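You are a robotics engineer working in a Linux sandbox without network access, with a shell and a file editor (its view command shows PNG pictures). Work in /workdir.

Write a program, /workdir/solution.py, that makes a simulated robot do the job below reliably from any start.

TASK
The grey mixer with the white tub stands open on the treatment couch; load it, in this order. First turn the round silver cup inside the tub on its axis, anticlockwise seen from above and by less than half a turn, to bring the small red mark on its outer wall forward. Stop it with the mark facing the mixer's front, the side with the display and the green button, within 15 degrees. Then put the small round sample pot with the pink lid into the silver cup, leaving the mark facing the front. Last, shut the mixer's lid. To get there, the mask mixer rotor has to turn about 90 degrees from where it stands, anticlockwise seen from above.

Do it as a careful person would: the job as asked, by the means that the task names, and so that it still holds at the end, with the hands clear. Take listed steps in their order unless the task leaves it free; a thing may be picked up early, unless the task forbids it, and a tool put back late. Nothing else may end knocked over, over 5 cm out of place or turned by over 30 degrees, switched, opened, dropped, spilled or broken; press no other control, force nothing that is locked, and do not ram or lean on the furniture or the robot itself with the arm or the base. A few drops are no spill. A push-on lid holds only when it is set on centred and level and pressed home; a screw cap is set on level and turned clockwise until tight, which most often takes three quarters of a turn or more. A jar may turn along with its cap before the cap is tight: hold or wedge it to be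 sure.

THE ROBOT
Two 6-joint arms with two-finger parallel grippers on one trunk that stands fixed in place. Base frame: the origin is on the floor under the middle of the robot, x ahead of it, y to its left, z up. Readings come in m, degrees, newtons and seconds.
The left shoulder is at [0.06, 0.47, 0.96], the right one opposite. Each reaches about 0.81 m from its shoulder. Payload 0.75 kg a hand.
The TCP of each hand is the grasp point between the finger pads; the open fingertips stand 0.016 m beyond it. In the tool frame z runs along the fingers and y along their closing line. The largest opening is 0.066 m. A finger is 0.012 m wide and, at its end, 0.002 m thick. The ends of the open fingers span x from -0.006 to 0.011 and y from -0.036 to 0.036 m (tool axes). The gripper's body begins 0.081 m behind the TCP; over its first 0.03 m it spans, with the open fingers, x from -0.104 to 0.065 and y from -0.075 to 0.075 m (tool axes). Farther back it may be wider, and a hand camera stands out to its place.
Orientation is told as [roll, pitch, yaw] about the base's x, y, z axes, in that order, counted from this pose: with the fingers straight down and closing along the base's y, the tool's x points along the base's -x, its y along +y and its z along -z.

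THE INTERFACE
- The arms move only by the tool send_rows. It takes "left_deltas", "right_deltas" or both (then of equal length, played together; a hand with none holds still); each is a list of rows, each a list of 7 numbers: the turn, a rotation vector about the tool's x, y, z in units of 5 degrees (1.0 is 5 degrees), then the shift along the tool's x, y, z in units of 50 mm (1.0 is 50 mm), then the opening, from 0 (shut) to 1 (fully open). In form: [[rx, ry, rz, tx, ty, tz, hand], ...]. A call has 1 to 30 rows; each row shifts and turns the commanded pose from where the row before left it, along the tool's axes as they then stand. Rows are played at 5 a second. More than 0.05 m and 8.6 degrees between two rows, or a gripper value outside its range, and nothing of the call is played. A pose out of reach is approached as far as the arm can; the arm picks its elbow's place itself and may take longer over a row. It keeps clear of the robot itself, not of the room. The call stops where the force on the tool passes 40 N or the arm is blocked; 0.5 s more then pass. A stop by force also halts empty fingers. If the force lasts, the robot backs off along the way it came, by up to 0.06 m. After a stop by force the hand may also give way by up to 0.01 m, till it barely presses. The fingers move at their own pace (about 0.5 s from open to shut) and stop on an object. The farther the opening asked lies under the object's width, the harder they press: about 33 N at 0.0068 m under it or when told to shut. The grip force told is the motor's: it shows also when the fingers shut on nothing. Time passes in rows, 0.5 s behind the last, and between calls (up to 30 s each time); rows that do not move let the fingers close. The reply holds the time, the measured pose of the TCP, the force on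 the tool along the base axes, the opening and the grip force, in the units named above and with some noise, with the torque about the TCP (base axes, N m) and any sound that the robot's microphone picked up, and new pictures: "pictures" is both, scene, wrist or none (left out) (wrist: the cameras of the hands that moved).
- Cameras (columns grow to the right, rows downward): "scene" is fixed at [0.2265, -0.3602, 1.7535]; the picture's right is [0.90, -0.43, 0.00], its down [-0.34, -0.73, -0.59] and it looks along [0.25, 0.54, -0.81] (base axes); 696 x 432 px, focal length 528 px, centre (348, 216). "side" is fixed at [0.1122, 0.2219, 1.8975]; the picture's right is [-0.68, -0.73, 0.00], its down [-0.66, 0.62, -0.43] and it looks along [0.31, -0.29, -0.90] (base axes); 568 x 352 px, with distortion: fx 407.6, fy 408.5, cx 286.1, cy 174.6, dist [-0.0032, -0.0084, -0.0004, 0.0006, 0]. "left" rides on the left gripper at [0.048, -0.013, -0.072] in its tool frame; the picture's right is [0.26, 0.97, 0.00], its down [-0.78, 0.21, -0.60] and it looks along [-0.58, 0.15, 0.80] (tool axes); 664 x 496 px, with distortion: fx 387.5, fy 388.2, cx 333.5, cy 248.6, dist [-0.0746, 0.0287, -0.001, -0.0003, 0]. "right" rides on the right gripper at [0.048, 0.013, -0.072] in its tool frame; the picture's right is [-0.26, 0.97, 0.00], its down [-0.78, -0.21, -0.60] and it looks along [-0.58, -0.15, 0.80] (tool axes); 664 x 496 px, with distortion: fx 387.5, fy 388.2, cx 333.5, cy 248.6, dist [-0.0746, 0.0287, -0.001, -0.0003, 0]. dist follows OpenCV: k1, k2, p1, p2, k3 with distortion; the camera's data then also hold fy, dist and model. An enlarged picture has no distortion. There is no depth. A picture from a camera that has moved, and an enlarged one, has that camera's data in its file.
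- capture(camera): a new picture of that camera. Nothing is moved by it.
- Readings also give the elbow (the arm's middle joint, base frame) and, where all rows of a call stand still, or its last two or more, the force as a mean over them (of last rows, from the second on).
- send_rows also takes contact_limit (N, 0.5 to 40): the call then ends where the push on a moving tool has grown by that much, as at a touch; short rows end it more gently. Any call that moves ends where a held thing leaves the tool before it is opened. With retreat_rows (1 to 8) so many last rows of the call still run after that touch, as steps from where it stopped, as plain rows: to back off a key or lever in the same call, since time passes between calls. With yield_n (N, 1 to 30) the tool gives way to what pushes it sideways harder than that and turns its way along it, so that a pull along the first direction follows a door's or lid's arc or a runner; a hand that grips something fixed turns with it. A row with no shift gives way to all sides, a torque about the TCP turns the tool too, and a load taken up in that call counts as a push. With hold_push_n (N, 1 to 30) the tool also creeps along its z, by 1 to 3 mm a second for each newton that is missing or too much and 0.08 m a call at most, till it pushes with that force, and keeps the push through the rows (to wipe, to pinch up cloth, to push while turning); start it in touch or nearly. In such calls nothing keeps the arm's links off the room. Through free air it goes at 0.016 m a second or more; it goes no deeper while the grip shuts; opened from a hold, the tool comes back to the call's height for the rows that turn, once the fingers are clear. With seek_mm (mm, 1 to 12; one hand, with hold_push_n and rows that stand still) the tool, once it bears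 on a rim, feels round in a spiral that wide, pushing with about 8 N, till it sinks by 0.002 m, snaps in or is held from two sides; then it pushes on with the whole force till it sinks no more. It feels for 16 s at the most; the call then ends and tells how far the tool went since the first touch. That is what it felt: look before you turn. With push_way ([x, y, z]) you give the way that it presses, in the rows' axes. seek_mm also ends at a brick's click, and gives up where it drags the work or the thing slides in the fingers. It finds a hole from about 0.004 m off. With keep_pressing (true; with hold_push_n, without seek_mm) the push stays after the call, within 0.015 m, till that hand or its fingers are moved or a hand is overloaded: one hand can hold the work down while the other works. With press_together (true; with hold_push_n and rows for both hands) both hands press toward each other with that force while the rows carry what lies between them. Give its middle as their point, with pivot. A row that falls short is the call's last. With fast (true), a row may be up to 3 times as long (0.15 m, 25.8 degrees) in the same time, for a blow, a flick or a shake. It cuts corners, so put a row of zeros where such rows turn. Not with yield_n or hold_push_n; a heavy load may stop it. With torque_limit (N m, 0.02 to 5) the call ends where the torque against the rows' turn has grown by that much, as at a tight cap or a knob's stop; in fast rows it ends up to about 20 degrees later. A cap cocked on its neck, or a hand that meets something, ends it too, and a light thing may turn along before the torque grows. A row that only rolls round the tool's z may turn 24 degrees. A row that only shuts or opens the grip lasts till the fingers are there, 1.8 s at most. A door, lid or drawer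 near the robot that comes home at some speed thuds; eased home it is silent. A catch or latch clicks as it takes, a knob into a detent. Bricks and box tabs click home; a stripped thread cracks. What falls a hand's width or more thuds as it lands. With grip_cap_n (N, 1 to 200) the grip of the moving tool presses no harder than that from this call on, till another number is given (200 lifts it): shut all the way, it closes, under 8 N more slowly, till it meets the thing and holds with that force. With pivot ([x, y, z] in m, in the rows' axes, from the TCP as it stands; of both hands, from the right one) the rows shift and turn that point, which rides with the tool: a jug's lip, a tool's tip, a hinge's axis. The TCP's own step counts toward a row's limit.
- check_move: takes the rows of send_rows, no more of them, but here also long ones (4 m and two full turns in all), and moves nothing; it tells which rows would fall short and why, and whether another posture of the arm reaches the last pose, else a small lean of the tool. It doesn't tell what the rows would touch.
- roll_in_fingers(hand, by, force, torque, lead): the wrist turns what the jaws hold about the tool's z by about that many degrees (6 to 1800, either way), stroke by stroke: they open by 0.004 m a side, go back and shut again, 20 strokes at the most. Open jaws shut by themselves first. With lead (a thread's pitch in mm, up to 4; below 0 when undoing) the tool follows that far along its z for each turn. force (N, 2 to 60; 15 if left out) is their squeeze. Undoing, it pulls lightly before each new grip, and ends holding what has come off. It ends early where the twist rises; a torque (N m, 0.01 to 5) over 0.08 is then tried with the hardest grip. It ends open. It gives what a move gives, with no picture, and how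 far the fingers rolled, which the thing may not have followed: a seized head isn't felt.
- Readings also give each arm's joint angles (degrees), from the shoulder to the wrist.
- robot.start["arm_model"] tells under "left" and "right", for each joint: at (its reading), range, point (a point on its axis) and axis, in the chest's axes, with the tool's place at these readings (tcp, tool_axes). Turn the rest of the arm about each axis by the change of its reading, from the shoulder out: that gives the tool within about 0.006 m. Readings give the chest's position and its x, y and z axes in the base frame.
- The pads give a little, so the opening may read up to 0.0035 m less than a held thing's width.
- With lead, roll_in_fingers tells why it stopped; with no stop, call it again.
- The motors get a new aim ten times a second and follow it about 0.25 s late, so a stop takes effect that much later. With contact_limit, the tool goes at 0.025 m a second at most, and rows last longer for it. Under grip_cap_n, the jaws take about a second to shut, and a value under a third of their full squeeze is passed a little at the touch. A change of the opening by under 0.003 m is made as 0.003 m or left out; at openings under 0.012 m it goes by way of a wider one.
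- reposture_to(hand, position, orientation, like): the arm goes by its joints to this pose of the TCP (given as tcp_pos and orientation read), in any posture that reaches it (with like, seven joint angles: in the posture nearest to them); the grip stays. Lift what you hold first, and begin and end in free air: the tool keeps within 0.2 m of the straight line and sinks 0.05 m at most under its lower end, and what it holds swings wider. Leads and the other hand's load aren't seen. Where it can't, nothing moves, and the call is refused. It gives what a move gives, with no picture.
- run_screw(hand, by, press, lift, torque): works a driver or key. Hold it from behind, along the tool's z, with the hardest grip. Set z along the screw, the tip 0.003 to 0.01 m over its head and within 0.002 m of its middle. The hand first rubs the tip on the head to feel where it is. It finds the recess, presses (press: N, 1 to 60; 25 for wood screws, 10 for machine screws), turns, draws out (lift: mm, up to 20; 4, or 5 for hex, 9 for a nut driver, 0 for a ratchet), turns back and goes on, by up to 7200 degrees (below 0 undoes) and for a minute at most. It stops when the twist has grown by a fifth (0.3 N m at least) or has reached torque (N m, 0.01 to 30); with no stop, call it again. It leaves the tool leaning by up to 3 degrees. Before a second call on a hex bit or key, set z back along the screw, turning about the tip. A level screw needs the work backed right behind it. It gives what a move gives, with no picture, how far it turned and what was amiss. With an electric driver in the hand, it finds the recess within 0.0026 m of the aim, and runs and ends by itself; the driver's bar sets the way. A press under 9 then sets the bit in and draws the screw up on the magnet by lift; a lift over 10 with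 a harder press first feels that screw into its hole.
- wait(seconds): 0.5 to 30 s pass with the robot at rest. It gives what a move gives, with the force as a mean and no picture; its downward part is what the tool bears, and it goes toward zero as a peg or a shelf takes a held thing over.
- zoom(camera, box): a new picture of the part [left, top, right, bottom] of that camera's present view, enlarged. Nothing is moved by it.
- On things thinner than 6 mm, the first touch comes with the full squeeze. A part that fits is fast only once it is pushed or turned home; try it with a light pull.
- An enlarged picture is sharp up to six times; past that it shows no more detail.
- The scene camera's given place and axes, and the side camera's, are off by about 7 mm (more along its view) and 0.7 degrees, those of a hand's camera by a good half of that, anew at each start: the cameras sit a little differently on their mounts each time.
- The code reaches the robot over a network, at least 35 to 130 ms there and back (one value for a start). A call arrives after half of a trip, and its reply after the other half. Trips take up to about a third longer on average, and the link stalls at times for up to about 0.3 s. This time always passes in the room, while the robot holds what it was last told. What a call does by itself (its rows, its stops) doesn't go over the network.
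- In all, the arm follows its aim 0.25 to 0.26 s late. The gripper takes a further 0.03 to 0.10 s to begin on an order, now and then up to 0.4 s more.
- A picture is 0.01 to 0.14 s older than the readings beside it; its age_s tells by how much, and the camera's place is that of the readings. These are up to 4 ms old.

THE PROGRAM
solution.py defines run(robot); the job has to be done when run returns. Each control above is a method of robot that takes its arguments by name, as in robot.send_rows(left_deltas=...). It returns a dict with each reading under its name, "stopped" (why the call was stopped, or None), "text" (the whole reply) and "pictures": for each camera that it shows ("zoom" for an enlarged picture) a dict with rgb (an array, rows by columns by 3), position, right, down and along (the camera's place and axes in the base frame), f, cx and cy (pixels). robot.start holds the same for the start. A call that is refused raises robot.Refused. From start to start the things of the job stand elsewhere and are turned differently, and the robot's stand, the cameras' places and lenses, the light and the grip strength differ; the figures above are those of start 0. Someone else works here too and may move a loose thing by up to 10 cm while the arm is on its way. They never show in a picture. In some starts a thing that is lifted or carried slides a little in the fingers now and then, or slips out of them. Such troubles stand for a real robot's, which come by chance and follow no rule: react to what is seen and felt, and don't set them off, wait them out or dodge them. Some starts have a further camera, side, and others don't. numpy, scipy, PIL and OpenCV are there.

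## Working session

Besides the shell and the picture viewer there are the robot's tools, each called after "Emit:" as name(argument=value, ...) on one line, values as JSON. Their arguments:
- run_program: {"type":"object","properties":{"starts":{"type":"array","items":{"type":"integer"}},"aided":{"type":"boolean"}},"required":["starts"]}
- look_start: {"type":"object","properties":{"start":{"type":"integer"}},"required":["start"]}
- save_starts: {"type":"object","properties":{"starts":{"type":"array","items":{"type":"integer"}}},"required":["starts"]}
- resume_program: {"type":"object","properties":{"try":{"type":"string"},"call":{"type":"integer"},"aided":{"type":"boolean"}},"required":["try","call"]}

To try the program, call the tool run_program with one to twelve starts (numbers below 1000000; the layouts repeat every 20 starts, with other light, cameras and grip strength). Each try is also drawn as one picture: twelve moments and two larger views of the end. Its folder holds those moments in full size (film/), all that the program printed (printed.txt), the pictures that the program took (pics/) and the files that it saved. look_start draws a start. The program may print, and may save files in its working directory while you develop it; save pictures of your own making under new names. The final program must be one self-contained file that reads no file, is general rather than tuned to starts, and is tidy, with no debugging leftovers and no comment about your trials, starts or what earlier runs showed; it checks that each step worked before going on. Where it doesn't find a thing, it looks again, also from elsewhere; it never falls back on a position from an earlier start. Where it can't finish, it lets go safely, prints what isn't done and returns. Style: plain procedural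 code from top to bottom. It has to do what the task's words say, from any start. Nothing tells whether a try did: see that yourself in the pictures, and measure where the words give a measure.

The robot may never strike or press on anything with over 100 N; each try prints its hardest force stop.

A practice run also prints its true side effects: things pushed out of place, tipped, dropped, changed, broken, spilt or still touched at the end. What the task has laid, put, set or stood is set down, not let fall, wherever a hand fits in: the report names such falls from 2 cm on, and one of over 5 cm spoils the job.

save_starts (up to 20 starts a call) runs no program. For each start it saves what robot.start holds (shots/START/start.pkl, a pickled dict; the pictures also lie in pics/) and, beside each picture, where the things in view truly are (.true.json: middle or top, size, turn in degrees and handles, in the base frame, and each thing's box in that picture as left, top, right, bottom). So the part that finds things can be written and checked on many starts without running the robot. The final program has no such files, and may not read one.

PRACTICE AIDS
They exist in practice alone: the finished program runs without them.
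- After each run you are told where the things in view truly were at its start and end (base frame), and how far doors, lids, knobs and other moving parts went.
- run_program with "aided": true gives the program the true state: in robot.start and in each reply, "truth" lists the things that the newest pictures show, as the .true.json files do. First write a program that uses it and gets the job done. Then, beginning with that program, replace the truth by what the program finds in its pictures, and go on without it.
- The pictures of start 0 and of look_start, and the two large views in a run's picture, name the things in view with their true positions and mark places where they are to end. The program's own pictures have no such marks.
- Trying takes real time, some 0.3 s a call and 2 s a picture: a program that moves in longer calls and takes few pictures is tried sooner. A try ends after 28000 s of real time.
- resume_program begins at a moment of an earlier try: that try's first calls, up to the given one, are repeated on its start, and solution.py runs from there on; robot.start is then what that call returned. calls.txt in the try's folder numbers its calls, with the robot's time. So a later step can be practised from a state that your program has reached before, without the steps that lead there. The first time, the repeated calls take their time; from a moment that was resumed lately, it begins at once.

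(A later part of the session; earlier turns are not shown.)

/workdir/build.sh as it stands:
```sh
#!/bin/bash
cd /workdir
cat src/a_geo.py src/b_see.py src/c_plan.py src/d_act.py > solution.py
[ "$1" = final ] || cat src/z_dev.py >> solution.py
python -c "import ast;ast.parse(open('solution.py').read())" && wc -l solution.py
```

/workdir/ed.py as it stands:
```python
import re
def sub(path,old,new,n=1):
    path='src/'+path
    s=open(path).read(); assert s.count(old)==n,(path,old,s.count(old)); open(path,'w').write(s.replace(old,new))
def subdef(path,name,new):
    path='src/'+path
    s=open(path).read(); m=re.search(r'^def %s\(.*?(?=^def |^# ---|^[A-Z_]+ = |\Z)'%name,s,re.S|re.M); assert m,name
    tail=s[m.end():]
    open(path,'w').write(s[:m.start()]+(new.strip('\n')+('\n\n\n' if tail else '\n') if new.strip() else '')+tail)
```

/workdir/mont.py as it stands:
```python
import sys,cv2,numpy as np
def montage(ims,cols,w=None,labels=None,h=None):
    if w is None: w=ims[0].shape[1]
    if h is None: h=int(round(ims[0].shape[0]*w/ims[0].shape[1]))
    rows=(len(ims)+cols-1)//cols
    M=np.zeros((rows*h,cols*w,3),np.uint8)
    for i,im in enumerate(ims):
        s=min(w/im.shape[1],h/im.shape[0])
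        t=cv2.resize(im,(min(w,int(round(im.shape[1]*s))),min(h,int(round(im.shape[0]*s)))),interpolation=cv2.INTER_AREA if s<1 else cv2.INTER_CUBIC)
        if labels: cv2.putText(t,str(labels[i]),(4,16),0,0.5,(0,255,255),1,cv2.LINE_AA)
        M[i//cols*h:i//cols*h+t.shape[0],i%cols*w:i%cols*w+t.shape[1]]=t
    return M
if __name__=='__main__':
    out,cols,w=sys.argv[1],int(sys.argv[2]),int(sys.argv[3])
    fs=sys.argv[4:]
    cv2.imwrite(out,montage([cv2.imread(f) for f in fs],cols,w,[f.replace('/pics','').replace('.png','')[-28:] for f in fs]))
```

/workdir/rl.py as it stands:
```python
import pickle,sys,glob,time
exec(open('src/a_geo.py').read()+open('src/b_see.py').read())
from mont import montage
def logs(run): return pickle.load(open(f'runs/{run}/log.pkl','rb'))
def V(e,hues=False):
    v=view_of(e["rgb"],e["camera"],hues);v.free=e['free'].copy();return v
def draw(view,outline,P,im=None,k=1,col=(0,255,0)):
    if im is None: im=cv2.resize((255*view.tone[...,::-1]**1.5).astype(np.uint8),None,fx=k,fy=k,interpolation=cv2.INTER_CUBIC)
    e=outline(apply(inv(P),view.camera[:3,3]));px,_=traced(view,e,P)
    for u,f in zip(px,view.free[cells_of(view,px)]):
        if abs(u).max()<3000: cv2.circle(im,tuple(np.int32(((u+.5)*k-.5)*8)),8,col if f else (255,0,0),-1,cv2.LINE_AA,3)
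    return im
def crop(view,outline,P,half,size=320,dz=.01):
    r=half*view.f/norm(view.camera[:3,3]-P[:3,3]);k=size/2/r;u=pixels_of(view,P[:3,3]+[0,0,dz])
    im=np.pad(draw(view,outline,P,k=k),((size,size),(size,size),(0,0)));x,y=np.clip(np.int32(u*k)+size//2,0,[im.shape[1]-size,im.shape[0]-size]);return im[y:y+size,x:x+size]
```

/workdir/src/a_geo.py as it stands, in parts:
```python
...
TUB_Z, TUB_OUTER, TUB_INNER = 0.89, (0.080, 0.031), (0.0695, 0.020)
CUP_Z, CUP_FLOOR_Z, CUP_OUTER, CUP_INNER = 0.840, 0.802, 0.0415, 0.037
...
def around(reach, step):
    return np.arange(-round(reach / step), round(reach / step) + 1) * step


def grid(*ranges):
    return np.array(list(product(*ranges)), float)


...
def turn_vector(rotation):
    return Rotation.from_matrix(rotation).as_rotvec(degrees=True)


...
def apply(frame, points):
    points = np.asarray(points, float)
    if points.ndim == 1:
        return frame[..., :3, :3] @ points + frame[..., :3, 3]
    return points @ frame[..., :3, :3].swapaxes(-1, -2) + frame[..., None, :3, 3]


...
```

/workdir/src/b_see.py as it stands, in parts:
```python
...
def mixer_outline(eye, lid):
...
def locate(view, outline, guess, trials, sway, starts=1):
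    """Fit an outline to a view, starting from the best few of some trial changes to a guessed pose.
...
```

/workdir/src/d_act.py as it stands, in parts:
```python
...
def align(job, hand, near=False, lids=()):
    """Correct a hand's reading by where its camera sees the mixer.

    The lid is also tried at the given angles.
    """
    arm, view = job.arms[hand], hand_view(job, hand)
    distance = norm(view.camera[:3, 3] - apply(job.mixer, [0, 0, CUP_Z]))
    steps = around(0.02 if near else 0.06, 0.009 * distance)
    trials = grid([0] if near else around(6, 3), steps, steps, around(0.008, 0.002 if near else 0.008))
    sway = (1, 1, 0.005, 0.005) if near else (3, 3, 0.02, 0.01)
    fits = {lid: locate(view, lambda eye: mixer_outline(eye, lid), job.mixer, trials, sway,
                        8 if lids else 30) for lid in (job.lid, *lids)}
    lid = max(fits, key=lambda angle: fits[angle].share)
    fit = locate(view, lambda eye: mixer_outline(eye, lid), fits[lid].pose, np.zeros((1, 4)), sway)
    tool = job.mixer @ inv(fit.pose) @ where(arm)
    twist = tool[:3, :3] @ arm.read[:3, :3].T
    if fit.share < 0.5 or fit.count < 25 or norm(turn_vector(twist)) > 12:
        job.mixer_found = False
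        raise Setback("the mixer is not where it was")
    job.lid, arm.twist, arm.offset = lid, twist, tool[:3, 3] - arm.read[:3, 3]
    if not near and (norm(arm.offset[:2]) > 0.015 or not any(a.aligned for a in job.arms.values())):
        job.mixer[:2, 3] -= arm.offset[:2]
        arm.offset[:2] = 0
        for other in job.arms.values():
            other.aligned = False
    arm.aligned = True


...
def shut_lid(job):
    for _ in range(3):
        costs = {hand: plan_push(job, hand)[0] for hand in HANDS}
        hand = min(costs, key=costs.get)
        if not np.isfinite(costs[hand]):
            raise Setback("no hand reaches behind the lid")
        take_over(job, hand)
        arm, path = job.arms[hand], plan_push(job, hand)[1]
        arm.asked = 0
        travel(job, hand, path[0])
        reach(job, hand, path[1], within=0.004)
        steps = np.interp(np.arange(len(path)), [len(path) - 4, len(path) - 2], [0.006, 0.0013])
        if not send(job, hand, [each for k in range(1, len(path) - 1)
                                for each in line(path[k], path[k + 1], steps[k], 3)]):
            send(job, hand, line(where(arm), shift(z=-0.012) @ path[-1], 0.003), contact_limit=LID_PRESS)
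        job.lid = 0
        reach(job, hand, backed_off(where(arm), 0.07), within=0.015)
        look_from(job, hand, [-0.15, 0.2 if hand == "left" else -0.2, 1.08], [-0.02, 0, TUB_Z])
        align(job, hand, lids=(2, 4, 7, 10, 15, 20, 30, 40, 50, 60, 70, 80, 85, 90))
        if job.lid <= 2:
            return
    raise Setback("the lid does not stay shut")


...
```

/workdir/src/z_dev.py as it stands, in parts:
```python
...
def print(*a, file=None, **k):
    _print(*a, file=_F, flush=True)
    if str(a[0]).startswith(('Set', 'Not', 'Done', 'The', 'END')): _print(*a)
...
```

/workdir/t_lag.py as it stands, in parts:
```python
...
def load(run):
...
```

View /tmp/m.png

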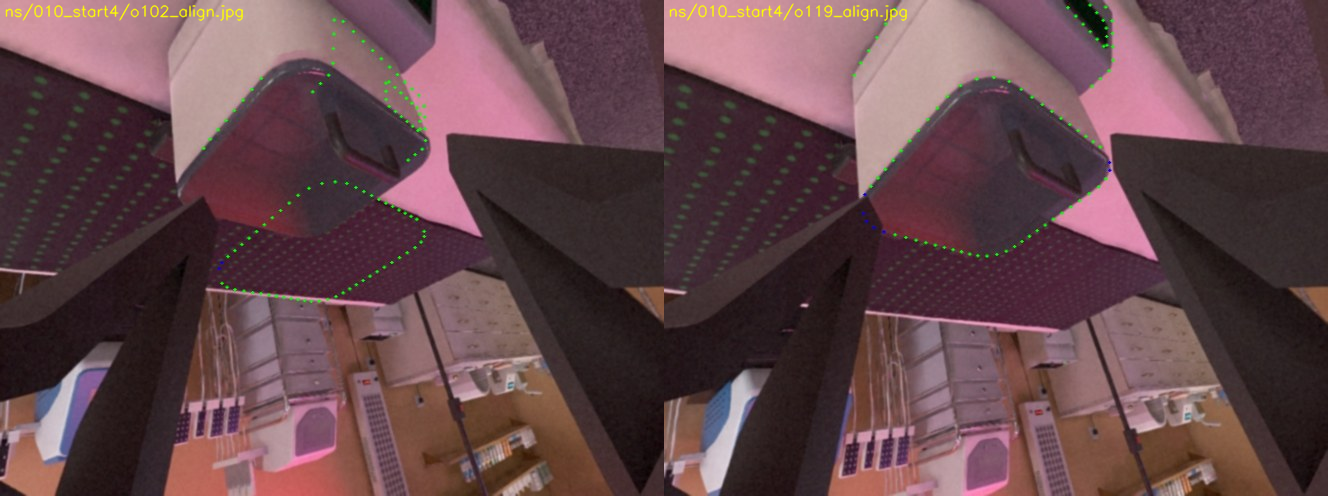

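```bash
cd /workdir && cat > t_lid2.py <<'E'
from rl import *
import os
np.set_printoptions(precision=3,suppress=True)
for run in sorted(os.listdir('runs')):
    if run<'009' or not os.path.exists(f'runs/{run}/log.pkl'): continue
    for e in logs(run):
        if e['tag']!='align' or e['lid']!=0 or e['near']: continue
        view=V(e);M=e['mixer'];out=[]
        distance = norm(view.camera[:3, 3] - apply(M, [0, 0, CUP_Z]))
        for R,st in((.06,8),(.06,30),(.1,8),(.1,30)):
            steps = around(R, 0.009 * distance);t=time.time()
            trials = grid(around(6, 3), steps, steps, around(0.008, 0.008))
            f=locate(view, lambda eye: mixer_outline(eye, 0), M, trials, (3, 3, 0.02, 0.01),st)
            f=locate(view, lambda eye: mixer_outline(eye, 0), f.pose, np.zeros((1,4)), (3, 3, 0.02, 0.01))
            out.append('%.0f/%.2f(%.1fs)'%(f.count,f.share,time.time()-t))
        D=inv(M)@f.pose
        print(run,e['n'],*out,np.round(1000*(apply(D,[0,0,.87])-[0,0,.87])),np.round(turn_vector(D[:3,:3]),1))
E
OMP_NUM_THREADS=1 python t_lid2.py
```

```text
009_start0 162 63/0.80(0.3s) 63/0.80(0.4s) 63/0.80(0.8s) 63/0.80(0.9s) [  9. -16. -13.] [-2.3  0.8 -1.2]
009_start1 161 60/0.73(0.3s) 60/0.73(0.4s) 60/0.73(0.8s) 60/0.73(1.0s) [ 4. -1.  3.] [-0.3  0.7  0.2]
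009_start10 152 57/0.74(0.3s) 57/0.74(0.4s) 57/0.74(0.8s) 57/0.74(1.0s) [ 1. -1.  3.] [-0.4  0.9  0.2]
009_start9 116 56/0.74(0.3s) 56/0.73(0.4s) 56/0.74(0.8s) 56/0.73(0.9s) [ 2. -3.  2.] [-0.2 -0.3 -0.2]
009_start9 122 51/0.87(0.3s) 51/0.87(0.3s) 51/0.87(0.6s) 51/0.87(0.7s) [ 0. -7.  3.] [-0.3 -1.3  1.4]
009_start9 134 53/0.70(0.3s) 53/0.70(0.4s) 53/0.70(0.8s) 53/0.70(0.9s) [-7. -4. -2.] [ 1.8  1.2 -1.1]
009_start9 140 43/0.87(0.3s) 43/0.87(0.3s) 43/0.87(0.7s) 43/0.87(0.7s) [-14.   2.   4.] [ 1.3  0.  -0.3]
009_start9 148 55/0.71(0.3s) 55/0.71(0.4s) 55/0.71(0.9s) 55/0.71(0.9s) [-6. -5. -5.] [ 2.3  1.3 -1. ]
009_start9 154 46/0.88(0.3s) 46/0.88(0.3s) 46/0.88(0.7s) 46/0.88(0.7s) [-15.   4.   3.] [1.8 0.4 0.1]
009_start9 162 55/0.76(0.3s) 55/0.76(0.4s) 55/0.76(0.8s) 55/0.76(0.9s) [-5. -5. -6.] [ 2.1  1.  -1.2]
009_start9 172 55/0.69(0.3s) 55/0.69(0.4s) 55/0.69(0.8s) 55/0.69(0.8s) [ 1. -3.  3.] [2.4 1.3 0. ]
009_start9 187 58/0.69(0.3s) 58/0.69(0.4s) 58/0.69(0.8s) 58/0.69(0.9s) [ 4. -8. -3.] [1.6 0.7 0.3]
009_start9 193 52/0.90(0.2s) 52/0.90(0.3s) 52/0.90(0.6s) 52/0.90(0.6s) [-6.  0.  2.] [ 1.4 -1.3  1.4]
009_start9 202 58/0.75(0.3s) 58/0.75(0.4s) 58/0.75(0.9s) 58/0.75(0.9s) [-6. -6. -5.] [ 2.1  1.5 -1.6]
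010_start11 111 67/0.76(0.3s) 67/0.75(0.4s) 67/0.76(0.8s) 67/0.75(1.0s) [-0. 16. 12.] [ 1.6 -0.9  2. ]
010_start13 123 67/0.75(0.3s) 67/0.75(0.4s) 67/0.75(0.7s) 67/0.75(0.8s) [7. 4. 4.] [ 0.4 -0.4  0. ]
010_start19 87 39/0.54(0.3s) 40/0.55(0.5s) 39/0.40(0.9s) 39/0.40(1.0s) [70. 27. -9.] [-1.4 -1.3 -4.2]
010_start3 93 57/0.73(0.3s) 57/0.73(0.5s) 57/0.73(0.9s) 57/0.73(1.0s) [ -3.  -4. -10.] [-1.9  1.4  0.8]
010_start4 102 51/0.48(0.3s) 51/0.48(0.5s) 50/0.48(0.9s) 50/0.48(1.1s) [44. 53. -6.] [-1.6  0.8 -1.5]
010_start4 108 55/0.85(0.4s) 55/0.85(0.5s) 55/0.85(1.0s) 55/0.85(1.1s) [  0.  -9. -15.] [-2.9  3.1 -0.1]
010_start4 119 60/0.80(0.4s) 60/0.80(0.5s) 60/0.80(0.9s) 60/0.80(1.0s) [-12.   2.  -9.] [-0.5  2.2  1.8]
010_start6 92 65/0.77(0.3s) 65/0.77(0.4s) 65/0.77(0.8s) 65/0.77(0.9s) [ 12. -16.  -7.] [-1.5  0.  -1.5]
010_start7 167 67/0.76(0.3s) 67/0.76(0.4s) 67/0.76(0.8s) 67/0.76(0.8s) [ 6.  8. 13.] [ 0.5 -0.5  0.5]
011_start12 137 63/0.77(0.3s) 65/0.79(0.3s) 63/0.77(0.7s) 65/0.79(0.9s) [ 3. -4.  2.] [-1.3  0.1 -1.3]
011_start14 117 56/0.73(0.3s) 56/0.73(0.4s) 56/0.73(0.8s) 56/0.73(1.0s) [-11.   3. -12.] [-0.8  2.9  1.7]
011_start2 85 60/0.77(0.3s) 60/0.77(0.4s) 60/0.77(0.9s) 60/0.77(1.0s) [  2. -11. -11.] [-1.4  0.9 -0.1]
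011_start5 121 61/0.78(0.3s) 63/0.81(0.4s) 61/0.78(0.8s) 63/0.81(0.8s) [-4. -3. -2.] [-1.5  1.   0.1]
```

```bash
cd /workdir && cat > t_al.py <<'E'
from rl import *
import os
np.set_printoptions(precision=3,suppress=True)
part=int(sys.argv[1]);out=[]
for run in [r for r in sorted(os.listdir('runs')) if r>='009' and os.path.exists(f'runs/{r}/log.pkl')][part::2]:
    for e in logs(run):
        if e['tag']!='align': continue
        view=V(e);M=e['mixer'];near=e['near'];res=[]
        distance = norm(view.camera[:3, 3] - apply(M, [0, 0, CUP_Z]))
        steps = around(0.02 if near else 0.06, 0.009 * distance)
        sway = (1, 1, 0.005, 0.005) if near else (3, 3, 0.02, 0.01)
        for new in (0,1):
            trials = grid([0] if near else around(6, 3), steps, steps, around(0.008, 0.002) if near else around(0.016,0.008) if new else around(.008,.008))
            if new: trials[:,1:]=trials[:,1:]@(inv(M)@view.camera)[:3,:3].T
            sw=sway if near or not new else (3,3,.02,.02)
            f=locate(view, lambda eye: mixer_outline(eye, e['lid']), M, trials, sw,8 if e['lid']==0 else 30)
            f=locate(view, lambda eye: mixer_outline(eye, e['lid']), f.pose, np.zeros((1,4)), sw)
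            res.append(f)
        d=1000*norm(apply(res[0].pose,[0,0,.84])-apply(res[1].pose,[0,0,.84]))
        out.append((near,res[0].share,res[1].share,d))
        if d>2.5 or min(r.share for r in res)<.58: print(run,e['n'],'near' if near else 'far',e['lid'],['%.0f/%.2f'%(f.count,f.share) for f in res],'%.1f'%d,flush=True)
o=np.array(out);print(len(o),o[o[:,0]==0].mean(0),o[o[:,0]==1].mean(0))
E
export OMP_NUM_THREADS=1; python t_al.py 0 > /tmp/a.txt & python t_al.py 1 > /tmp/b.txt; wait; cat /tmp/a.txt /tmp/b.txt
```

```text
010_start3 93 far 0 ['57/0.73', '56/0.70'] 2.7
011_start14 117 far 0 ['56/0.73', '49/0.64'] 4.3
134 [0.    0.754 0.752 0.104] [1.    0.81  0.81  0.003]
010_start19 87 far 0 ['39/0.54', '42/0.56'] 39.8
010_start4 102 far 0 ['51/0.48', '41/0.56'] 86.8
010_start4 108 far 0 ['55/0.85', '49/0.70'] 4.5
010_start4 119 far 0 ['60/0.80', '55/0.69'] 5.7
103 [0.    0.748 0.745 2.536] [1.    0.834 0.835 0.004]
```

```bash
cd /workdir && cat > t_lid2.py <<'E'
from rl import *
import os
np.set_printoptions(precision=3,suppress=True)
ims=[]
for run in sorted(os.listdir('runs')):
    if run<'009' or not os.path.exists(f'runs/{run}/log.pkl'): continue
    for e in logs(run):
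        if e['tag']!='align' or e['lid']!=0 or e['near'] or (run=='009_start9' and e['n']>125): continue
        view=V(e);M=e['mixer'];out=[];fs=[]
        distance = norm(view.camera[:3, 3] - apply(M, [0, 0, CUP_Z]))
        for sw,st,dz in(((3,3,.02,.01),8,.016),((3,3,.02,.01),30,.016),((3,3,.02,.02),30,.016),((3,3,.02,.02),30,.008),((3,3,.02,.02),100,.016)):
            steps = around(.06, 0.009 * distance);t=time.time()
            trials = grid(around(6, 3), steps, steps, around(dz, 0.008));trials[:,1:]=trials[:,1:]@(inv(M)@view.camera)[:3,:3].T
            f=locate(view, lambda eye: mixer_outline(eye, 0), M, trials, sw,st)
            f=locate(view, lambda eye: mixer_outline(eye, 0), f.pose, np.zeros((1,4)), sw)
            out.append('%.0f/%.2f'%(f.count,f.share));fs.append(f)
        f=max(fs,key=merit);D=inv(M)@f.pose
        print(run,e['n'],*out,np.round(1000*(apply(D,[0,0,.87])-[0,0,.87])),np.round(turn_vector(D[:3,:3]),1))
        if (run,e['n']) in(('010_start19',87),('010_start4',102)): ims.append(draw(view,lambda eye: mixer_outline(eye, 0),f.pose,draw(view,lambda eye: mixer_outline(eye, 0),M,col=(0,255,255))))
cv2.imwrite('/tmp/m.png',montage(ims,2))
E
OMP_NUM_THREADS=1 python t_lid2.py
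```

```text
009_start0 162 63/0.80 63/0.80 63/0.80 63/0.80 63/0.80 [  9. -16. -13.] [-2.3  0.8 -1.2]
009_start1 161 60/0.73 60/0.73 60/0.73 60/0.73 60/0.73 [ 4. -1.  3.] [-0.3  0.7  0.2]
009_start10 152 57/0.74 57/0.74 57/0.74 57/0.74 57/0.74 [ 1. -1.  3.] [-0.4  0.9  0.2]
009_start9 116 56/0.74 56/0.74 56/0.73 56/0.73 56/0.74 [ 2. -3.  1.] [-0.1 -0.4 -0.2]
009_start9 122 51/0.87 51/0.87 51/0.87 51/0.87 51/0.87 [ 0. -7.  2.] [-0.3 -1.3  1.4]
010_start11 111 67/0.75 67/0.75 67/0.75 67/0.75 67/0.75 [-0. 16. 12.] [ 1.6 -0.9  2. ]
010_start13 123 67/0.75 67/0.75 67/0.75 67/0.75 67/0.75 [7. 4. 4.] [ 0.4 -0.4  0. ]
010_start19 87 42/0.56 42/0.57 42/0.56 42/0.56 43/0.57 [ 14. -26. -46.] [-1.   1.7 -3.3]
010_start3 93 56/0.70 56/0.71 56/0.71 56/0.71 57/0.72 [ -3.  -4. -10.] [-1.9  1.4  0.8]
010_start4 102 44/0.61 54/0.81 54/0.81 54/0.81 54/0.81 [-17. -14. -31.] [-3.1  5.2  1.6]
010_start4 108 49/0.70 55/0.85 55/0.85 55/0.85 55/0.85 [  0.  -9. -15.] [-2.9  3.1 -0.1]
010_start4 119 55/0.70 60/0.80 60/0.80 60/0.80 60/0.80 [-12.   3.  -9.] [-0.5  2.2  1.8]
010_start6 92 65/0.77 65/0.77 65/0.77 65/0.77 65/0.77 [ 12. -16.  -7.] [-1.5  0.  -1.5]
010_start7 167 67/0.76 67/0.76 67/0.76 67/0.76 67/0.76 [ 6.  8. 13.] [ 0.5 -0.5  0.5]
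011_start12 137 63/0.77 65/0.79 65/0.79 65/0.79 65/0.79 [ 3. -4.  2.] [-1.3  0.1 -1.3]
011_start14 117 49/0.63 56/0.73 56/0.73 56/0.73 56/0.73 [-11.   3. -12.] [-0.8  2.9  1.7]
011_start2 85 60/0.77 60/0.77 60/0.77 60/0.77 60/0.77 [  2. -11. -11.] [-1.4  0.9 -0.1]
011_start5 121 61/0.78 63/0.81 63/0.81 63/0.81 63/0.81 [-4. -3. -2.] [-1.5  1.   0.1]
```

View /tmp/m.png

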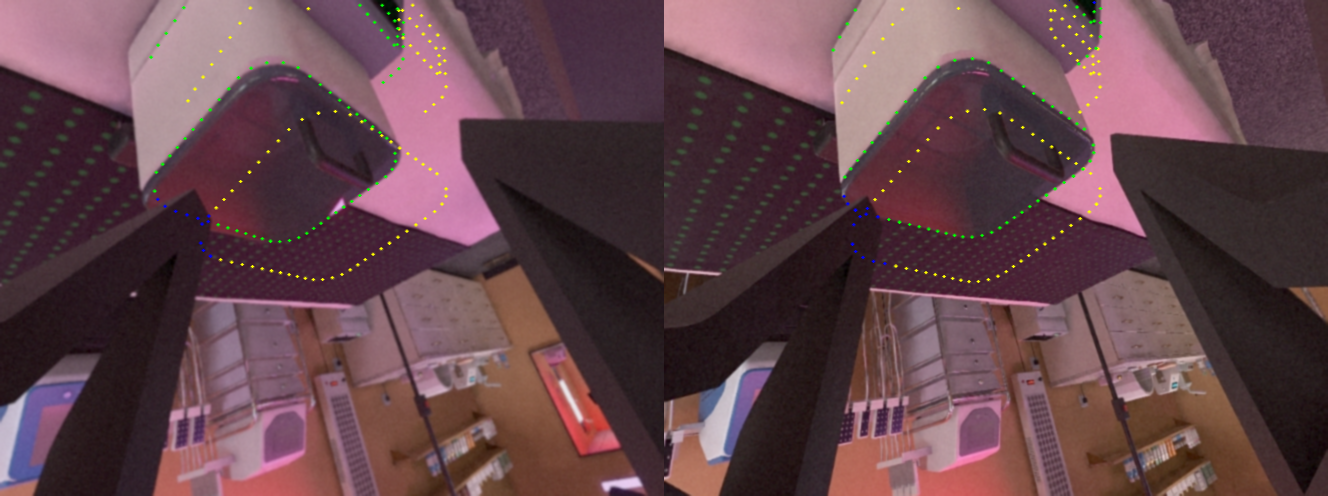

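```bash
cd /workdir && cat > t_tw.py <<'E'
import re,glob,sys,pickle
exec(open('src/a_geo.py').read())
np.set_printoptions(precision=1,suppress=True,linewidth=170,floatmode='fixed',sign=' ')
S={'world':[], 'tool':[], 'none':[], 'fore':[]}
for run in sorted(glob.glob('runs/01*')+glob.glob('runs/009*')):
    q={};A={'l':[],'r':[]}
    for l in open(run+'/full.txt'):
        m=re.match(r'      #\d+ t\S+ ([lr]) n.* q (\[.*?\]) R',l)
        if m: q[m[1]]=np.array(eval(m[2]),float)
        m=re.match(r'   align #(\d+) ([lr])\w+ (\w+) n(\d+) s([\d.]+) off (\[.*?\]) tw (\[.*?\])',l)
        if m and float(m[5])>.6 and m[2] in q:
            j=q[m[2]];jj=np.array([j[0]*(-1 if m[2]=='l' else 1)*(-1 if m[2]=='l' else 1),j[1]+11.3,j[3]-11.3,j[4],j[5],j[6]])
            A[m[2]].append((int(m[1]),m[3],j,np.array(eval(m[7])),np.array(eval(m[6]))))
    L={e['n']:e for e in pickle.load(open(run+'/log.pkl','rb')) if e['tag']=='align'}
    for h in A:
        prev=None
        for n,kind,j,tw,off in A[h]:
            e=L[n];Rc=(e['mixer']@inv(e['fit'])@e['camera'])[:3,:3];tl=Rc.T@tw
            if run[5:] in sys.argv[1:]: print(run[5:],h,n,kind,j[[0,1,3,4,5,6]].astype(int),'world',tw,'cam',tl,'off',off)
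            if prev is not None and norm(turn_vector(prev[2].T@Rc))>30:
                S['world'].append(norm(tw-prev[0]));S['tool'].append(norm(tl-prev[1]));S['none'].append(norm(tw))
            prev=tw,tl,Rc
for k in('world','tool','none'): print(k,len(S[k]),np.percentile(S[k],[50,90,100]))
E
python t_tw.py 010_start4 010_start19 011_start12 010_start11
```

```text
010_start11 l 38 far [ 48  30  61  29  61  78] world [-0.3  2.5 -2.1] cam [ 2.2  1.9  1.5] off [ 3.0  2.3  2.3]
010_start11 r 4 far [ 57  33  49 -17  83 160] world [-0.1 -2.0  0.2] cam [ 0.9  1.6  0.8] off [ 0.0  0.0  3.7]
010_start11 r 9 near [  45   36   61   -2   82 -121] world [-0.9 -2.6  0.9] cam [ 2.7  0.2 -0.9] off [-1.1 -0.4 -0.3]
010_start11 r 14 near [  44   39   65   -1   74 -122] world [-1.2 -2.2  0.9] cam [ 2.5  0.6 -0.7] off [-0.7 -0.0 -0.5]
010_start11 r 24 near [  44   38   67   -1   72 -121] world [-1.4 -2.6 -0.6] cam [ 3.0 -0.3  0.5] off [-1.1  0.2 -0.4]
010_start11 r 33 far [  61    4   97  -33   48 -169] world [-0.5 -2.1  1.0] cam [ 1.4  1.8 -0.6] off [-2.5  5.6  3.0]
010_start11 r 85 near [  46   31   70   -6   74 -121] world [-0.4 -2.7  0.7] cam [ 2.6 -0.3 -1.1] off [-1.0 -0.5  0.4]
010_start11 r 88 near [  46   36   70   -6   69 -120] world [-0.6 -2.8  0.3] cam [ 2.8 -0.4 -0.7] off [-0.9  0.2  0.1]
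010_start11 r 97 far [  70   22   76  -49   82 -102] world [ 0.2 -2.4  1.2] cam [ 2.3 -1.0 -0.9] off [-1.4  5.1  4.7]
010_start11 r 99 far [  70   22   76  -49   82 -102] world [ 0.1 -2.7  1.2] cam [ 2.6 -1.0 -0.9] off [-1.3  4.6  4.9]
010_start11 r 111 far [ 28 -10 110  21  65 -33] world [-1.5 -1.8 -0.7] cam [-0.5 -1.8 -1.6] off [-3.5 -3.6 -1.8]
010_start19 l 37 far [ 56  30  62  26  56  86] world [ 0.8 -1.7 -0.3] cam [-1.3 -1.1  0.8] off [-2.7  4.2 -2.4]
010_start19 r 4 far [  51   24   59    3   91  111] world [ 2.0  4.4  1.3] cam [ 3.1 -2.5 -3.0] off [ 0.0  0.0  3.3]
010_start19 r 10 near [ 49  21  86  -8  70 -93] world [ 1.7  4.4 -0.4] cam [-4.1  1.6  1.6] off [-2.2 -0.1  0.1]
010_start19 r 14 near [ 48  26  90  -9  61 -95] world [ 1.5  4.8 -0.5] cam [-4.3  1.8  1.9] off [-1.0 -0.2  0.4]
010_start19 r 22 near [ 49  25  90  -9  60 -95] world [ 0.7  3.7 -1.4] cam [-2.9  1.2  2.5] off [-1.3  0.1  0.1]
010_start19 r 31 far [  75   -2  110  -54   58 -133] world [-1.6  3.4 -2.9] cam [-4.5 -0.0  1.5] off [ 6.9 -9.7 -8.7]
010_start19 r 61 near [ 49  21  83  -6  71 -91] world [ 1.4  4.4 -1.0] cam [-3.7  1.6  2.5] off [-1.6  0.5  0.2]
010_start19 r 64 near [ 48  26  88 -10  64 -87] world [ 1.0  4.3 -1.0] cam [-3.2  2.0  2.4] off [-1.7  0.3 -0.2]
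010_start19 r 71 far [ 78  18  87 -54  92 -77] world [-1.9  5.1 -2.6] cam [-3.3  4.9  1.5] off [ 4.3 -9.5 -7.6]
010_start19 r 73 far [ 78  18  87 -54  92 -77] world [-2.1  4.7 -2.5] cam [-2.8  4.8  1.3] off [ 4.3 -9.1 -7.0]
010_start4 l 42 far [ 53  32  57  25  52  97] world [-0.1 -2.1 -1.5] cam [ 0.1 -2.0  1.7] off [ 1.2  0.0  1.4]
010_start4 r 4 far [ 49  25  59  -1  84 123] world [ 3.8  2.5  0.7] cam [ 3.9 -2.0 -1.4] off [ 0.0  0.0  4.1]
010_start4 r 11 near [  44   29   72   -8   77 -100] world [ 3.8  2.6  0.3] cam [-4.6 -0.4 -0.5] off [-2.2  1.5  0.3]
010_start4 r 14 near [  43   33   78   -9   67 -100] world [ 3.6  2.6  0.7] cam [-4.4 -0.2 -0.8] off [-1.9  1.3  0.4]
010_start4 r 25 near [  43   33   77   -8   68 -100] world [ 3.5  1.9 -1.0] cam [-3.8 -1.3  0.5] off [-2.1  1.5  0.6]
010_start4 r 35 far [  65    2  105  -50   53 -143] world [ 1.0  3.7 -0.9] cam [-2.8 -2.7  0.2] off [-0.5 -5.6 -6.7]
010_start4 r 73 near [ 49  33  64 -17  85 -69] world [ 2.6  3.3 -0.5] cam [-3.3  2.0  1.7] off [-1.6  2.6 -2.7]
010_start4 r 76 near [ 47  35  71 -18  77 -67] world [ 3.2  3.3 -0.9] cam [-3.9  1.7  2.0] off [-2.8  0.5 -2.6]
010_start4 r 86 far [ 68  32  63 -49 104 -64] world [ 1.2  5.3 -0.0] cam [-3.7  4.0  0.2] off [ 1.2 -4.1 -9.1]
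010_start4 r 88 far [ 68  32  63 -49 104 -64] world [ 1.2  5.2 -0.0] cam [-3.6  3.9  0.2] off [ 1.3 -4.6 -8.1]
010_start4 r 108 far [ 43  14  75   0  91  13] world [ 4.0  2.0  0.2] cam [ 0.9  3.7  2.4] off [ 0.0  0.0  1.6]
010_start4 r 119 far [ 24 -15 114  17  65 -38] world [ 4.5 -0.3 -1.5] cam [-3.6  0.9  3.0] off [ 1.1 -0.8  6.0]
011_start12 l 79 far [ 41  28  63  32  64  71] world [ 2.5 -0.7 -0.7] cam [-2.1  0.6  1.6] off [-5.0  2.3 -6.9]
011_start12 l 105 near [  45   42   54   16   55  150] world [ 3.0 -0.1 -1.2] cam [-2.6 -1.8  0.6] off [-2.9  4.7 -5.5]
011_start12 l 109 near [  46   49   48   15   52  151] world [ 2.7 -0.1 -2.1] cam [-2.5 -1.7  1.6] off [-2.5  5.7 -6.1]
011_start12 r 5 far [ 55  35  45 -16  78 157] world [-2.3  0.1 -1.0] cam [-2.3  0.9  0.6] off [ 0.0  0.0 -0.3]
011_start12 r 13 near [  48   43   48   -6   77 -110] world [-0.9  0.7  0.0] cam [-0.1  1.0  0.6] off [-0.8 -2.5  0.3]
011_start12 r 17 near [  47   49   48   -8   72 -109] world [-1.1  0.8  0.1] cam [-0.0  1.3  0.5] off [-0.8 -2.3  0.6]
011_start12 r 29 near [  47   49   48   -9   71 -108] world [-1.0  0.7  0.2] cam [-0.0  1.2  0.4] off [-1.3 -1.8  0.7]
011_start12 r 38 near [  47   49   49   -8   71 -108] world [-1.0  0.7  0.5] cam [-0.1  1.3  0.1] off [-1.5 -1.4  0.8]
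011_start12 r 50 near [  47   49   48   -8   72 -108] world [-1.2  0.7  0.4] cam [ 0.1  1.4  0.3] off [-1.8 -1.2  0.5]
011_start12 r 59 far [  68   29   65  -52   75 -119] world [-0.5  0.0  0.1] cam [ 0.0  0.5 -0.2] off [ 0.9 -3.2  2.3]
011_start12 r 63 near [  47   42   49   -5   76 -125] world [-1.0  0.7  1.3] cam [-0.5  1.6 -0.5] off [-1.8 -1.3  0.4]
011_start12 r 66 near [  46   47   52   -6   68 -123] world [-1.1  0.9  1.2] cam [-0.6  1.7 -0.4] off [-2.3 -0.5  0.3]
011_start12 r 74 far [  68   30   64  -52   75 -118] world [-0.5 -0.1  0.2] cam [ 0.1  0.4 -0.3] off [ 0.5 -2.7  1.9]
011_start12 r 123 far [  51   26   60    1   69  108] world [-1.3  0.2  0.5] cam [-1.0 -0.2 -1.0] off [-1.0 -2.5 -1.4]
011_start12 r 125 far [  51   26   60    1   69  108] world [-1.0  0.6  0.6] cam [-0.6 -0.5 -1.1] off [-0.0 -2.8 -0.1]
011_start12 r 137 far [ 33   0  99  20  62 -29] world [-0.4  0.8  0.9] cam [ 1.1  0.7 -0.1] off [-2.4 -3.4 -1.9]
world 93 [ 1.5  3.0  4.3]
tool 93 [ 2.3  4.8  9.6]
none 93 [ 2.9  4.4  6.0]
```

```bash
cd /workdir && python - <<'E'
from ed import *
sub('d_act.py','''    distance = norm(view.camera[:3, 3] - apply(job.mixer, [0, 0, CUP_Z]))
    steps = around(0.02 if near else 0.06, 0.009 * distance)
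    trials = grid([0] if near else around(6, 3), steps, steps, around(0.008, 0.002 if near else 0.008))
    sway = (1, 1, 0.005, 0.005) if near else (3, 3, 0.02, 0.01)
    fits = {lid: locate(view, lambda eye: mixer_outline(eye, lid), job.mixer, trials, sway,
                        8 if lids else 30) for lid in (job.lid, *lids)}
''','''    camera = inv(job.mixer) @ view.camera
    step = 0.009 * norm(camera[:3, 3] - [0, 0, CUP_Z])
    if near:
        trials = grid([0], around(0.02, step), around(0.02, step), around(0.008, 0.002))
    else:
        trials = grid(around(6, 3), around(0.06, step), around(0.06, step), around(0.016, 0.008))
    trials[:, 1:] = trials[:, 1:] @ camera[:3, :3].T
    sway = (1, 1, 0.005, 0.005) if near else (3, 3, 0.02, 0.015)
    fits = {lid: locate(view, lambda eye: mixer_outline(eye, lid), job.mixer, trials, sway, 30)
            for lid in (job.lid, *lids)}
''')
sub('d_act.py','1.08], [-0.02, 0, TUB_Z])','1.08], [-0.02, 0, CUP_Z])')
E
./build.sh
```

```text
1247 solution.py
```

Emit:
run_program(starts=[8,15,16,17,18,1005,1001,1019], aided=true)

```text
start 8: the program ran to its end; ended at 192 s after 86 calls; force stops 0; side effects: none; picture: runs/014_start8/film.png
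truly, at the start (base frame, m): mask mixer rotor middle [0.44, -0.1, 0.813], turned to 180.0 degrees (shut 0.0, open 360.0); sample pot of cream middle [0.469, 0.127, 0.749], turned 109.0 degrees; mask mixer rotor cup top [0.44, -0.1, 0.802], turned 90.0 degrees; mask mixer lid middle [0.518, -0.1, 0.98], turned to 85.0 degrees (shut 0.0, open 100.0); mask mixer start button middle [0.314, -0.148, 0.785], slid to -0.0 (shut 0.0, open 0.003); mask mixer middle [0.412, -0.1, 0.815], turned -90.0 degrees
truly, at the end (base frame, m): mask mixer rotor middle [0.44, -0.1, 0.813], turned to 266.2 degrees (shut 0.0, open 360.0); sample pot of cream middle [0.445, -0.099, 0.812], turned 98.0 degrees; mask mixer rotor cup top [0.44, -0.1, 0.802], turned 176.0 degrees; mask mixer lid middle [0.438, -0.1, 0.898], turned to -0.0 degrees (shut 0.0, open 100.0)
truly, parts that move: mask mixer rotor turns from 0 (shut) to 360 (open) degrees: 180 at the start, 178.2 to 268.4 on the way, 266.2 at the end; mask mixer lid turns from 0 (shut) to 100 (open) degrees: 85 at the start, -0 to 85 on the way, -0 at the end; mask mixer start button slides from 0 (shut) to 3 (open) mm: -0 at the start, -0 to -0 on the way, -0 at the end
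Done.
END t=192 calls=86 cpu=43

start 15: the program ran to its end; ended at 250 s after 119 calls; force stops 0; side effects: none; picture: runs/014_start15/film.png
truly, at the start (base frame, m): mask mixer rotor middle [0.44, -0.1, 0.813], turned to 180.0 degrees (shut 0.0, open 360.0); sample pot of cream middle [0.498, 0.156, 0.749], turned -120.0 degrees; mask mixer rotor cup top [0.44, -0.1, 0.802], turned 90.0 degrees; mask mixer lid middle [0.518, -0.1, 0.98], turned to 85.0 degrees (shut 0.0, open 100.0); mask mixer start button middle [0.314, -0.148, 0.785], slid to -0.0 (shut 0.0, open 0.003); mask mixer middle [0.413, -0.1, 0.815], turned -90.0 degrees
truly, at the end (base frame, m): mask mixer rotor middle [0.44, -0.1, 0.813], turned to 269.3 degrees (shut 0.0, open 360.0); sample pot of cream middle [0.444, -0.101, 0.812], turned -173.0 degrees; mask mixer rotor cup top [0.44, -0.1, 0.802], turned 179.0 degrees; mask mixer lid middle [0.438, -0.1, 0.898], turned to -0.0 degrees (shut 0.0, open 100.0)
truly, parts that move: mask mixer rotor turns from 0 (shut) to 360 (open) degrees: 180 at the start, 180 to 270.5 on the way, 269.3 at the end; mask mixer lid turns from 0 (shut) to 100 (open) degrees: 85 at the start, -0 to 85 on the way, -0 at the end; mask mixer start button slides from 0 (shut) to 3 (open) mm: -0 at the start, -0 to -0 on the way, -0 at the end
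Done.
END t=250 calls=119 cpu=51

start 16: the program ran to its end; ended at 255 s after 113 calls; force stops 0; side effects: none; picture: runs/014_start16/film.png
truly, at the start (base frame, m): mask mixer rotor middle [0.44, -0.1, 0.813], turned to 180.0 degrees (shut 0.0, open 360.0); sample pot of cream middle [0.497, 0.047, 0.749], turned -139.0 degrees; mask mixer rotor cup top [0.44, -0.1, 0.802], turned 90.0 degrees; mask mixer lid middle [0.518, -0.1, 0.98], turned to 85.0 degrees (shut 0.0, open 100.0); mask mixer start button middle [0.314, -0.148, 0.785], slid to -0.0 (shut 0.0, open 0.003); mask mixer middle [0.412, -0.1, 0.815], turned -90.0 degrees
truly, at the end (base frame, m): mask mixer rotor middle [0.44, -0.1, 0.813], turned to 269.6 degrees (shut 0.0, open 360.0); sample pot of cream middle [0.445, -0.104, 0.812], turned 22.0 degrees; mask mixer rotor cup top [0.44, -0.1, 0.802], turned 180.0 degrees; mask mixer lid middle [0.438, -0.1, 0.898], turned to -0.0 degrees (shut 0.0, open 100.0)
truly, parts that move: mask mixer rotor turns from 0 (shut) to 360 (open) degrees: 180 at the start, 179.9 to 269.6 on the way, 269.6 at the end; mask mixer lid turns from 0 (shut) to 100 (open) degrees: 85 at the start, -0 to 85 on the way, -0 at the end; mask mixer start button slides from 0 (shut) to 3 (open) mm: -0 at the start, -0 to -0 on the way, -0 at the end
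Done.
END t=255 calls=113 cpu=49

start 17: the program ran to its end; ended at 207 s after 102 calls; force stops 0; side effects: none; picture: runs/014_start17/film.png
truly, at the start (base frame, m): mask mixer rotor middle [0.44, -0.05, 0.813], turned to 180.0 degrees (shut 0.0, open 360.0); sample pot of cream middle [0.416, 0.128, 0.749], turned -35.0 degrees; mask mixer rotor cup top [0.44, -0.05, 0.802], turned 90.0 degrees; mask mixer lid middle [0.518, -0.05, 0.98], turned to 85.0 degrees (shut 0.0, open 100.0); mask mixer start button middle [0.314, -0.098, 0.785], slid to -0.0 (shut 0.0, open 0.003); mask mixer middle [0.413, -0.05, 0.815], turned -90.0 degrees
truly, at the end (base frame, m): mask mixer rotor middle [0.441, -0.051, 0.813], turned to 273.6 degrees (shut 0.0, open 360.0); sample pot of cream middle [0.444, -0.059, 0.812], turned 47.0 degrees; mask mixer rotor cup top [0.441, -0.051, 0.802], turned -177.0 degrees; mask mixer lid middle [0.438, -0.051, 0.898], turned to -0.0 degrees (shut 0.0, open 100.0)
truly, parts that move: mask mixer rotor turns from 0 (shut) to 360 (open) degrees: 180 at the start, 179.8 to 273.6 on the way, 273.6 at the end; mask mixer lid turns from 0 (shut) to 100 (open) degrees: 85 at the start, -0 to 85.1 on the way, -0 at the end; mask mixer start button slides from 0 (shut) to 3 (open) mm: -0 at the start, -0 to -0 on the way, -0 at the end
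Done.
END t=207 calls=102 cpu=39

start 18: the program ran to its end; ended at 225 s after 113 calls; force stops 0; side effects: none; picture: runs/014_start18/film.png
truly, at the start (base frame, m): mask mixer rotor middle [0.44, -0.05, 0.813], turned to 180.0 degrees (shut 0.0, open 360.0); sample pot of cream middle [0.505, 0.114, 0.749], turned -57.0 degrees; mask mixer rotor cup top [0.44, -0.05, 0.802], turned 90.0 degrees; mask mixer lid middle [0.518, -0.05, 0.98], turned to 85.0 degrees (shut 0.0, open 100.0); mask mixer start button middle [0.314, -0.098, 0.785], slid to -0.0 (shut 0.0, open 0.003)
truly, at the end (base frame, m): mask mixer rotor middle [0.441, -0.051, 0.813], turned to 273.4 degrees (shut 0.0, open 360.0); sample pot of cream middle [0.445, -0.059, 0.812], turned -10.0 degrees; mask mixer rotor cup top [0.441, -0.051, 0.802], turned -177.0 degrees; mask mixer lid middle [0.438, -0.051, 0.898], turned to -0.0 degrees (shut 0.0, open 100.0)
truly, parts that move: mask mixer rotor turns from 0 (shut) to 360 (open) degrees: 180 at the start, 180 to 273.4 on the way, 273.4 at the end; mask mixer lid turns from 0 (shut) to 100 (open) degrees: 85 at the start, -0 to 85 on the way, -0 at the end; mask mixer start button slides from 0 (shut) to 3 (open) mm: -0 at the start, -0 to -0 on the way, -0 at the end
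Done.
END t=225 calls=113 cpu=46

start 1005: the program ran to its end; ended at 289 s after 146 calls; force stops 1, the hardest at 40 N; side effects: none; picture: runs/014_start1005/film.png
truly, at the start (base frame, m): mask mixer rotor middle [0.49, -0.05, 0.813], turned to 180.0 degrees (shut 0.0, open 360.0); sample pot of cream middle [0.475, 0.09, 0.749], turned 26.0 degrees; mask mixer rotor cup top [0.49, -0.05, 0.802], turned 90.0 degrees; mask mixer lid middle [0.568, -0.05, 0.98], turned to 85.0 degrees (shut 0.0, open 100.0); mask mixer start button middle [0.364, -0.098, 0.785], slid to -0.0 (shut 0.0, open 0.003)
truly, at the end (base frame, m): mask mixer rotor middle [0.491, -0.051, 0.813], turned to 272.6 degrees (shut 0.0, open 360.0); sample pot of cream middle [0.489, -0.061, 0.812], turned 35.0 degrees; mask mixer rotor cup top [0.491, -0.051, 0.802], turned -178.0 degrees; mask mixer lid middle [0.489, -0.051, 0.898], turned to -0.0 degrees (shut 0.0, open 100.0)
truly, parts that move: mask mixer rotor turns from 0 (shut) to 360 (open) degrees: 180 at the start, 180 to 272.6 on the way, 272.6 at the end; mask mixer lid turns from 0 (shut) to 100 (open) degrees: 85 at the start, -0 to 85.1 on the way, -0 at the end; mask mixer start button slides from 0 (shut) to 3 (open) mm: -0 at the start, -0 to -0 on the way, -0 at the end
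Setback (put the sample pot into the cup): the left hand was stopped: stopped in row 2 (left hand): the force on the tool passed its limit at 40 N (the readings are from after the stop); the commanded pose is now the measured one
Done.
END t=289 calls=146 cpu=48

start 1001: the program ran to its end; ended at 219 s after 118 calls; force stops 0; side effects: none; picture: runs/014_start1001/film.png
truly, at the start (base frame, m): mask mixer rotor middle [0.453, 0.028, 0.813], turned to 180.0 degrees (shut 0.0, open 360.0); sample pot of cream middle [0.375, 0.126, 0.749], turned 17.0 degrees; mask mixer rotor cup top [0.453, 0.028, 0.802], turned 135.0 degrees; mask mixer lid middle [0.508, 0.083, 0.98], turned to 85.0 degrees (shut 0.0, open 100.0)
truly, at the end (base frame, m): mask mixer rotor middle [0.453, 0.028, 0.813], turned to 278.8 degrees (shut 0.0, open 360.0); sample pot of cream middle [0.46, 0.027, 0.812], turned 121.0 degrees; mask mixer rotor cup top [0.453, 0.028, 0.802], turned -126.0 degrees; mask mixer lid middle [0.451, 0.027, 0.898], turned to -0.0 degrees (shut 0.0, open 100.0)
truly, parts that move: mask mixer rotor turns from 0 (shut) to 360 (open) degrees: 180 at the start, 174 to 278.8 on the way, 278.8 at the end; mask mixer lid turns from 0 (shut) to 100 (open) degrees: 85 at the start, -0 to 85 on the way, -0 at the end; mask mixer start button slides from 0 (shut) to 3 (open) mm: -0 at the start, -0 to -0 on the way, -0 at the end
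Done.
END t=219 calls=118 cpu=41

start 1019: the program ran to its end; ended at 175 s after 81 calls; force stops 0; side effects: none; picture: runs/014_start1019/film.png
truly, at the start (base frame, m): mask mixer rotor middle [0.39, -0.15, 0.813], turned to 180.0 degrees (shut 0.0, open 360.0); sample pot of cream middle [0.303, 0.002, 0.749], turned 7.0 degrees; mask mixer rotor cup top [0.39, -0.15, 0.802], turned 90.0 degrees; mask mixer lid middle [0.468, -0.15, 0.98], turned to 85.0 degrees (shut 0.0, open 100.0); mask mixer start button middle [0.264, -0.198, 0.785], slid to -0.0 (shut 0.0, open 0.003); mask mixer middle [0.363, -0.15, 0.815], turned -90.0 degrees
truly, at the end (base frame, m): mask mixer rotor middle [0.39, -0.15, 0.813], turned to 270.5 degrees (shut 0.0, open 360.0); sample pot of cream middle [0.397, -0.157, 0.812], turned 39.0 degrees; mask mixer rotor cup top [0.39, -0.15, 0.802], turned -180.0 degrees; mask mixer lid middle [0.388, -0.15, 0.898], turned to -0.0 degrees (shut 0.0, open 100.0)
truly, parts that move: mask mixer rotor turns from 0 (shut) to 360 (open) degrees: 180 at the start, 180 to 270.5 on the way, 270.5 at the end; mask mixer lid turns from 0 (shut) to 100 (open) degrees: 85 at the start, -0 to 85 on the way, -0 at the end; mask mixer start button slides from 0 (shut) to 3 (open) mm: -0 at the start, -0 to -0 on the way, -0 at the end
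Done.
END t=175 calls=81 cpu=35
```

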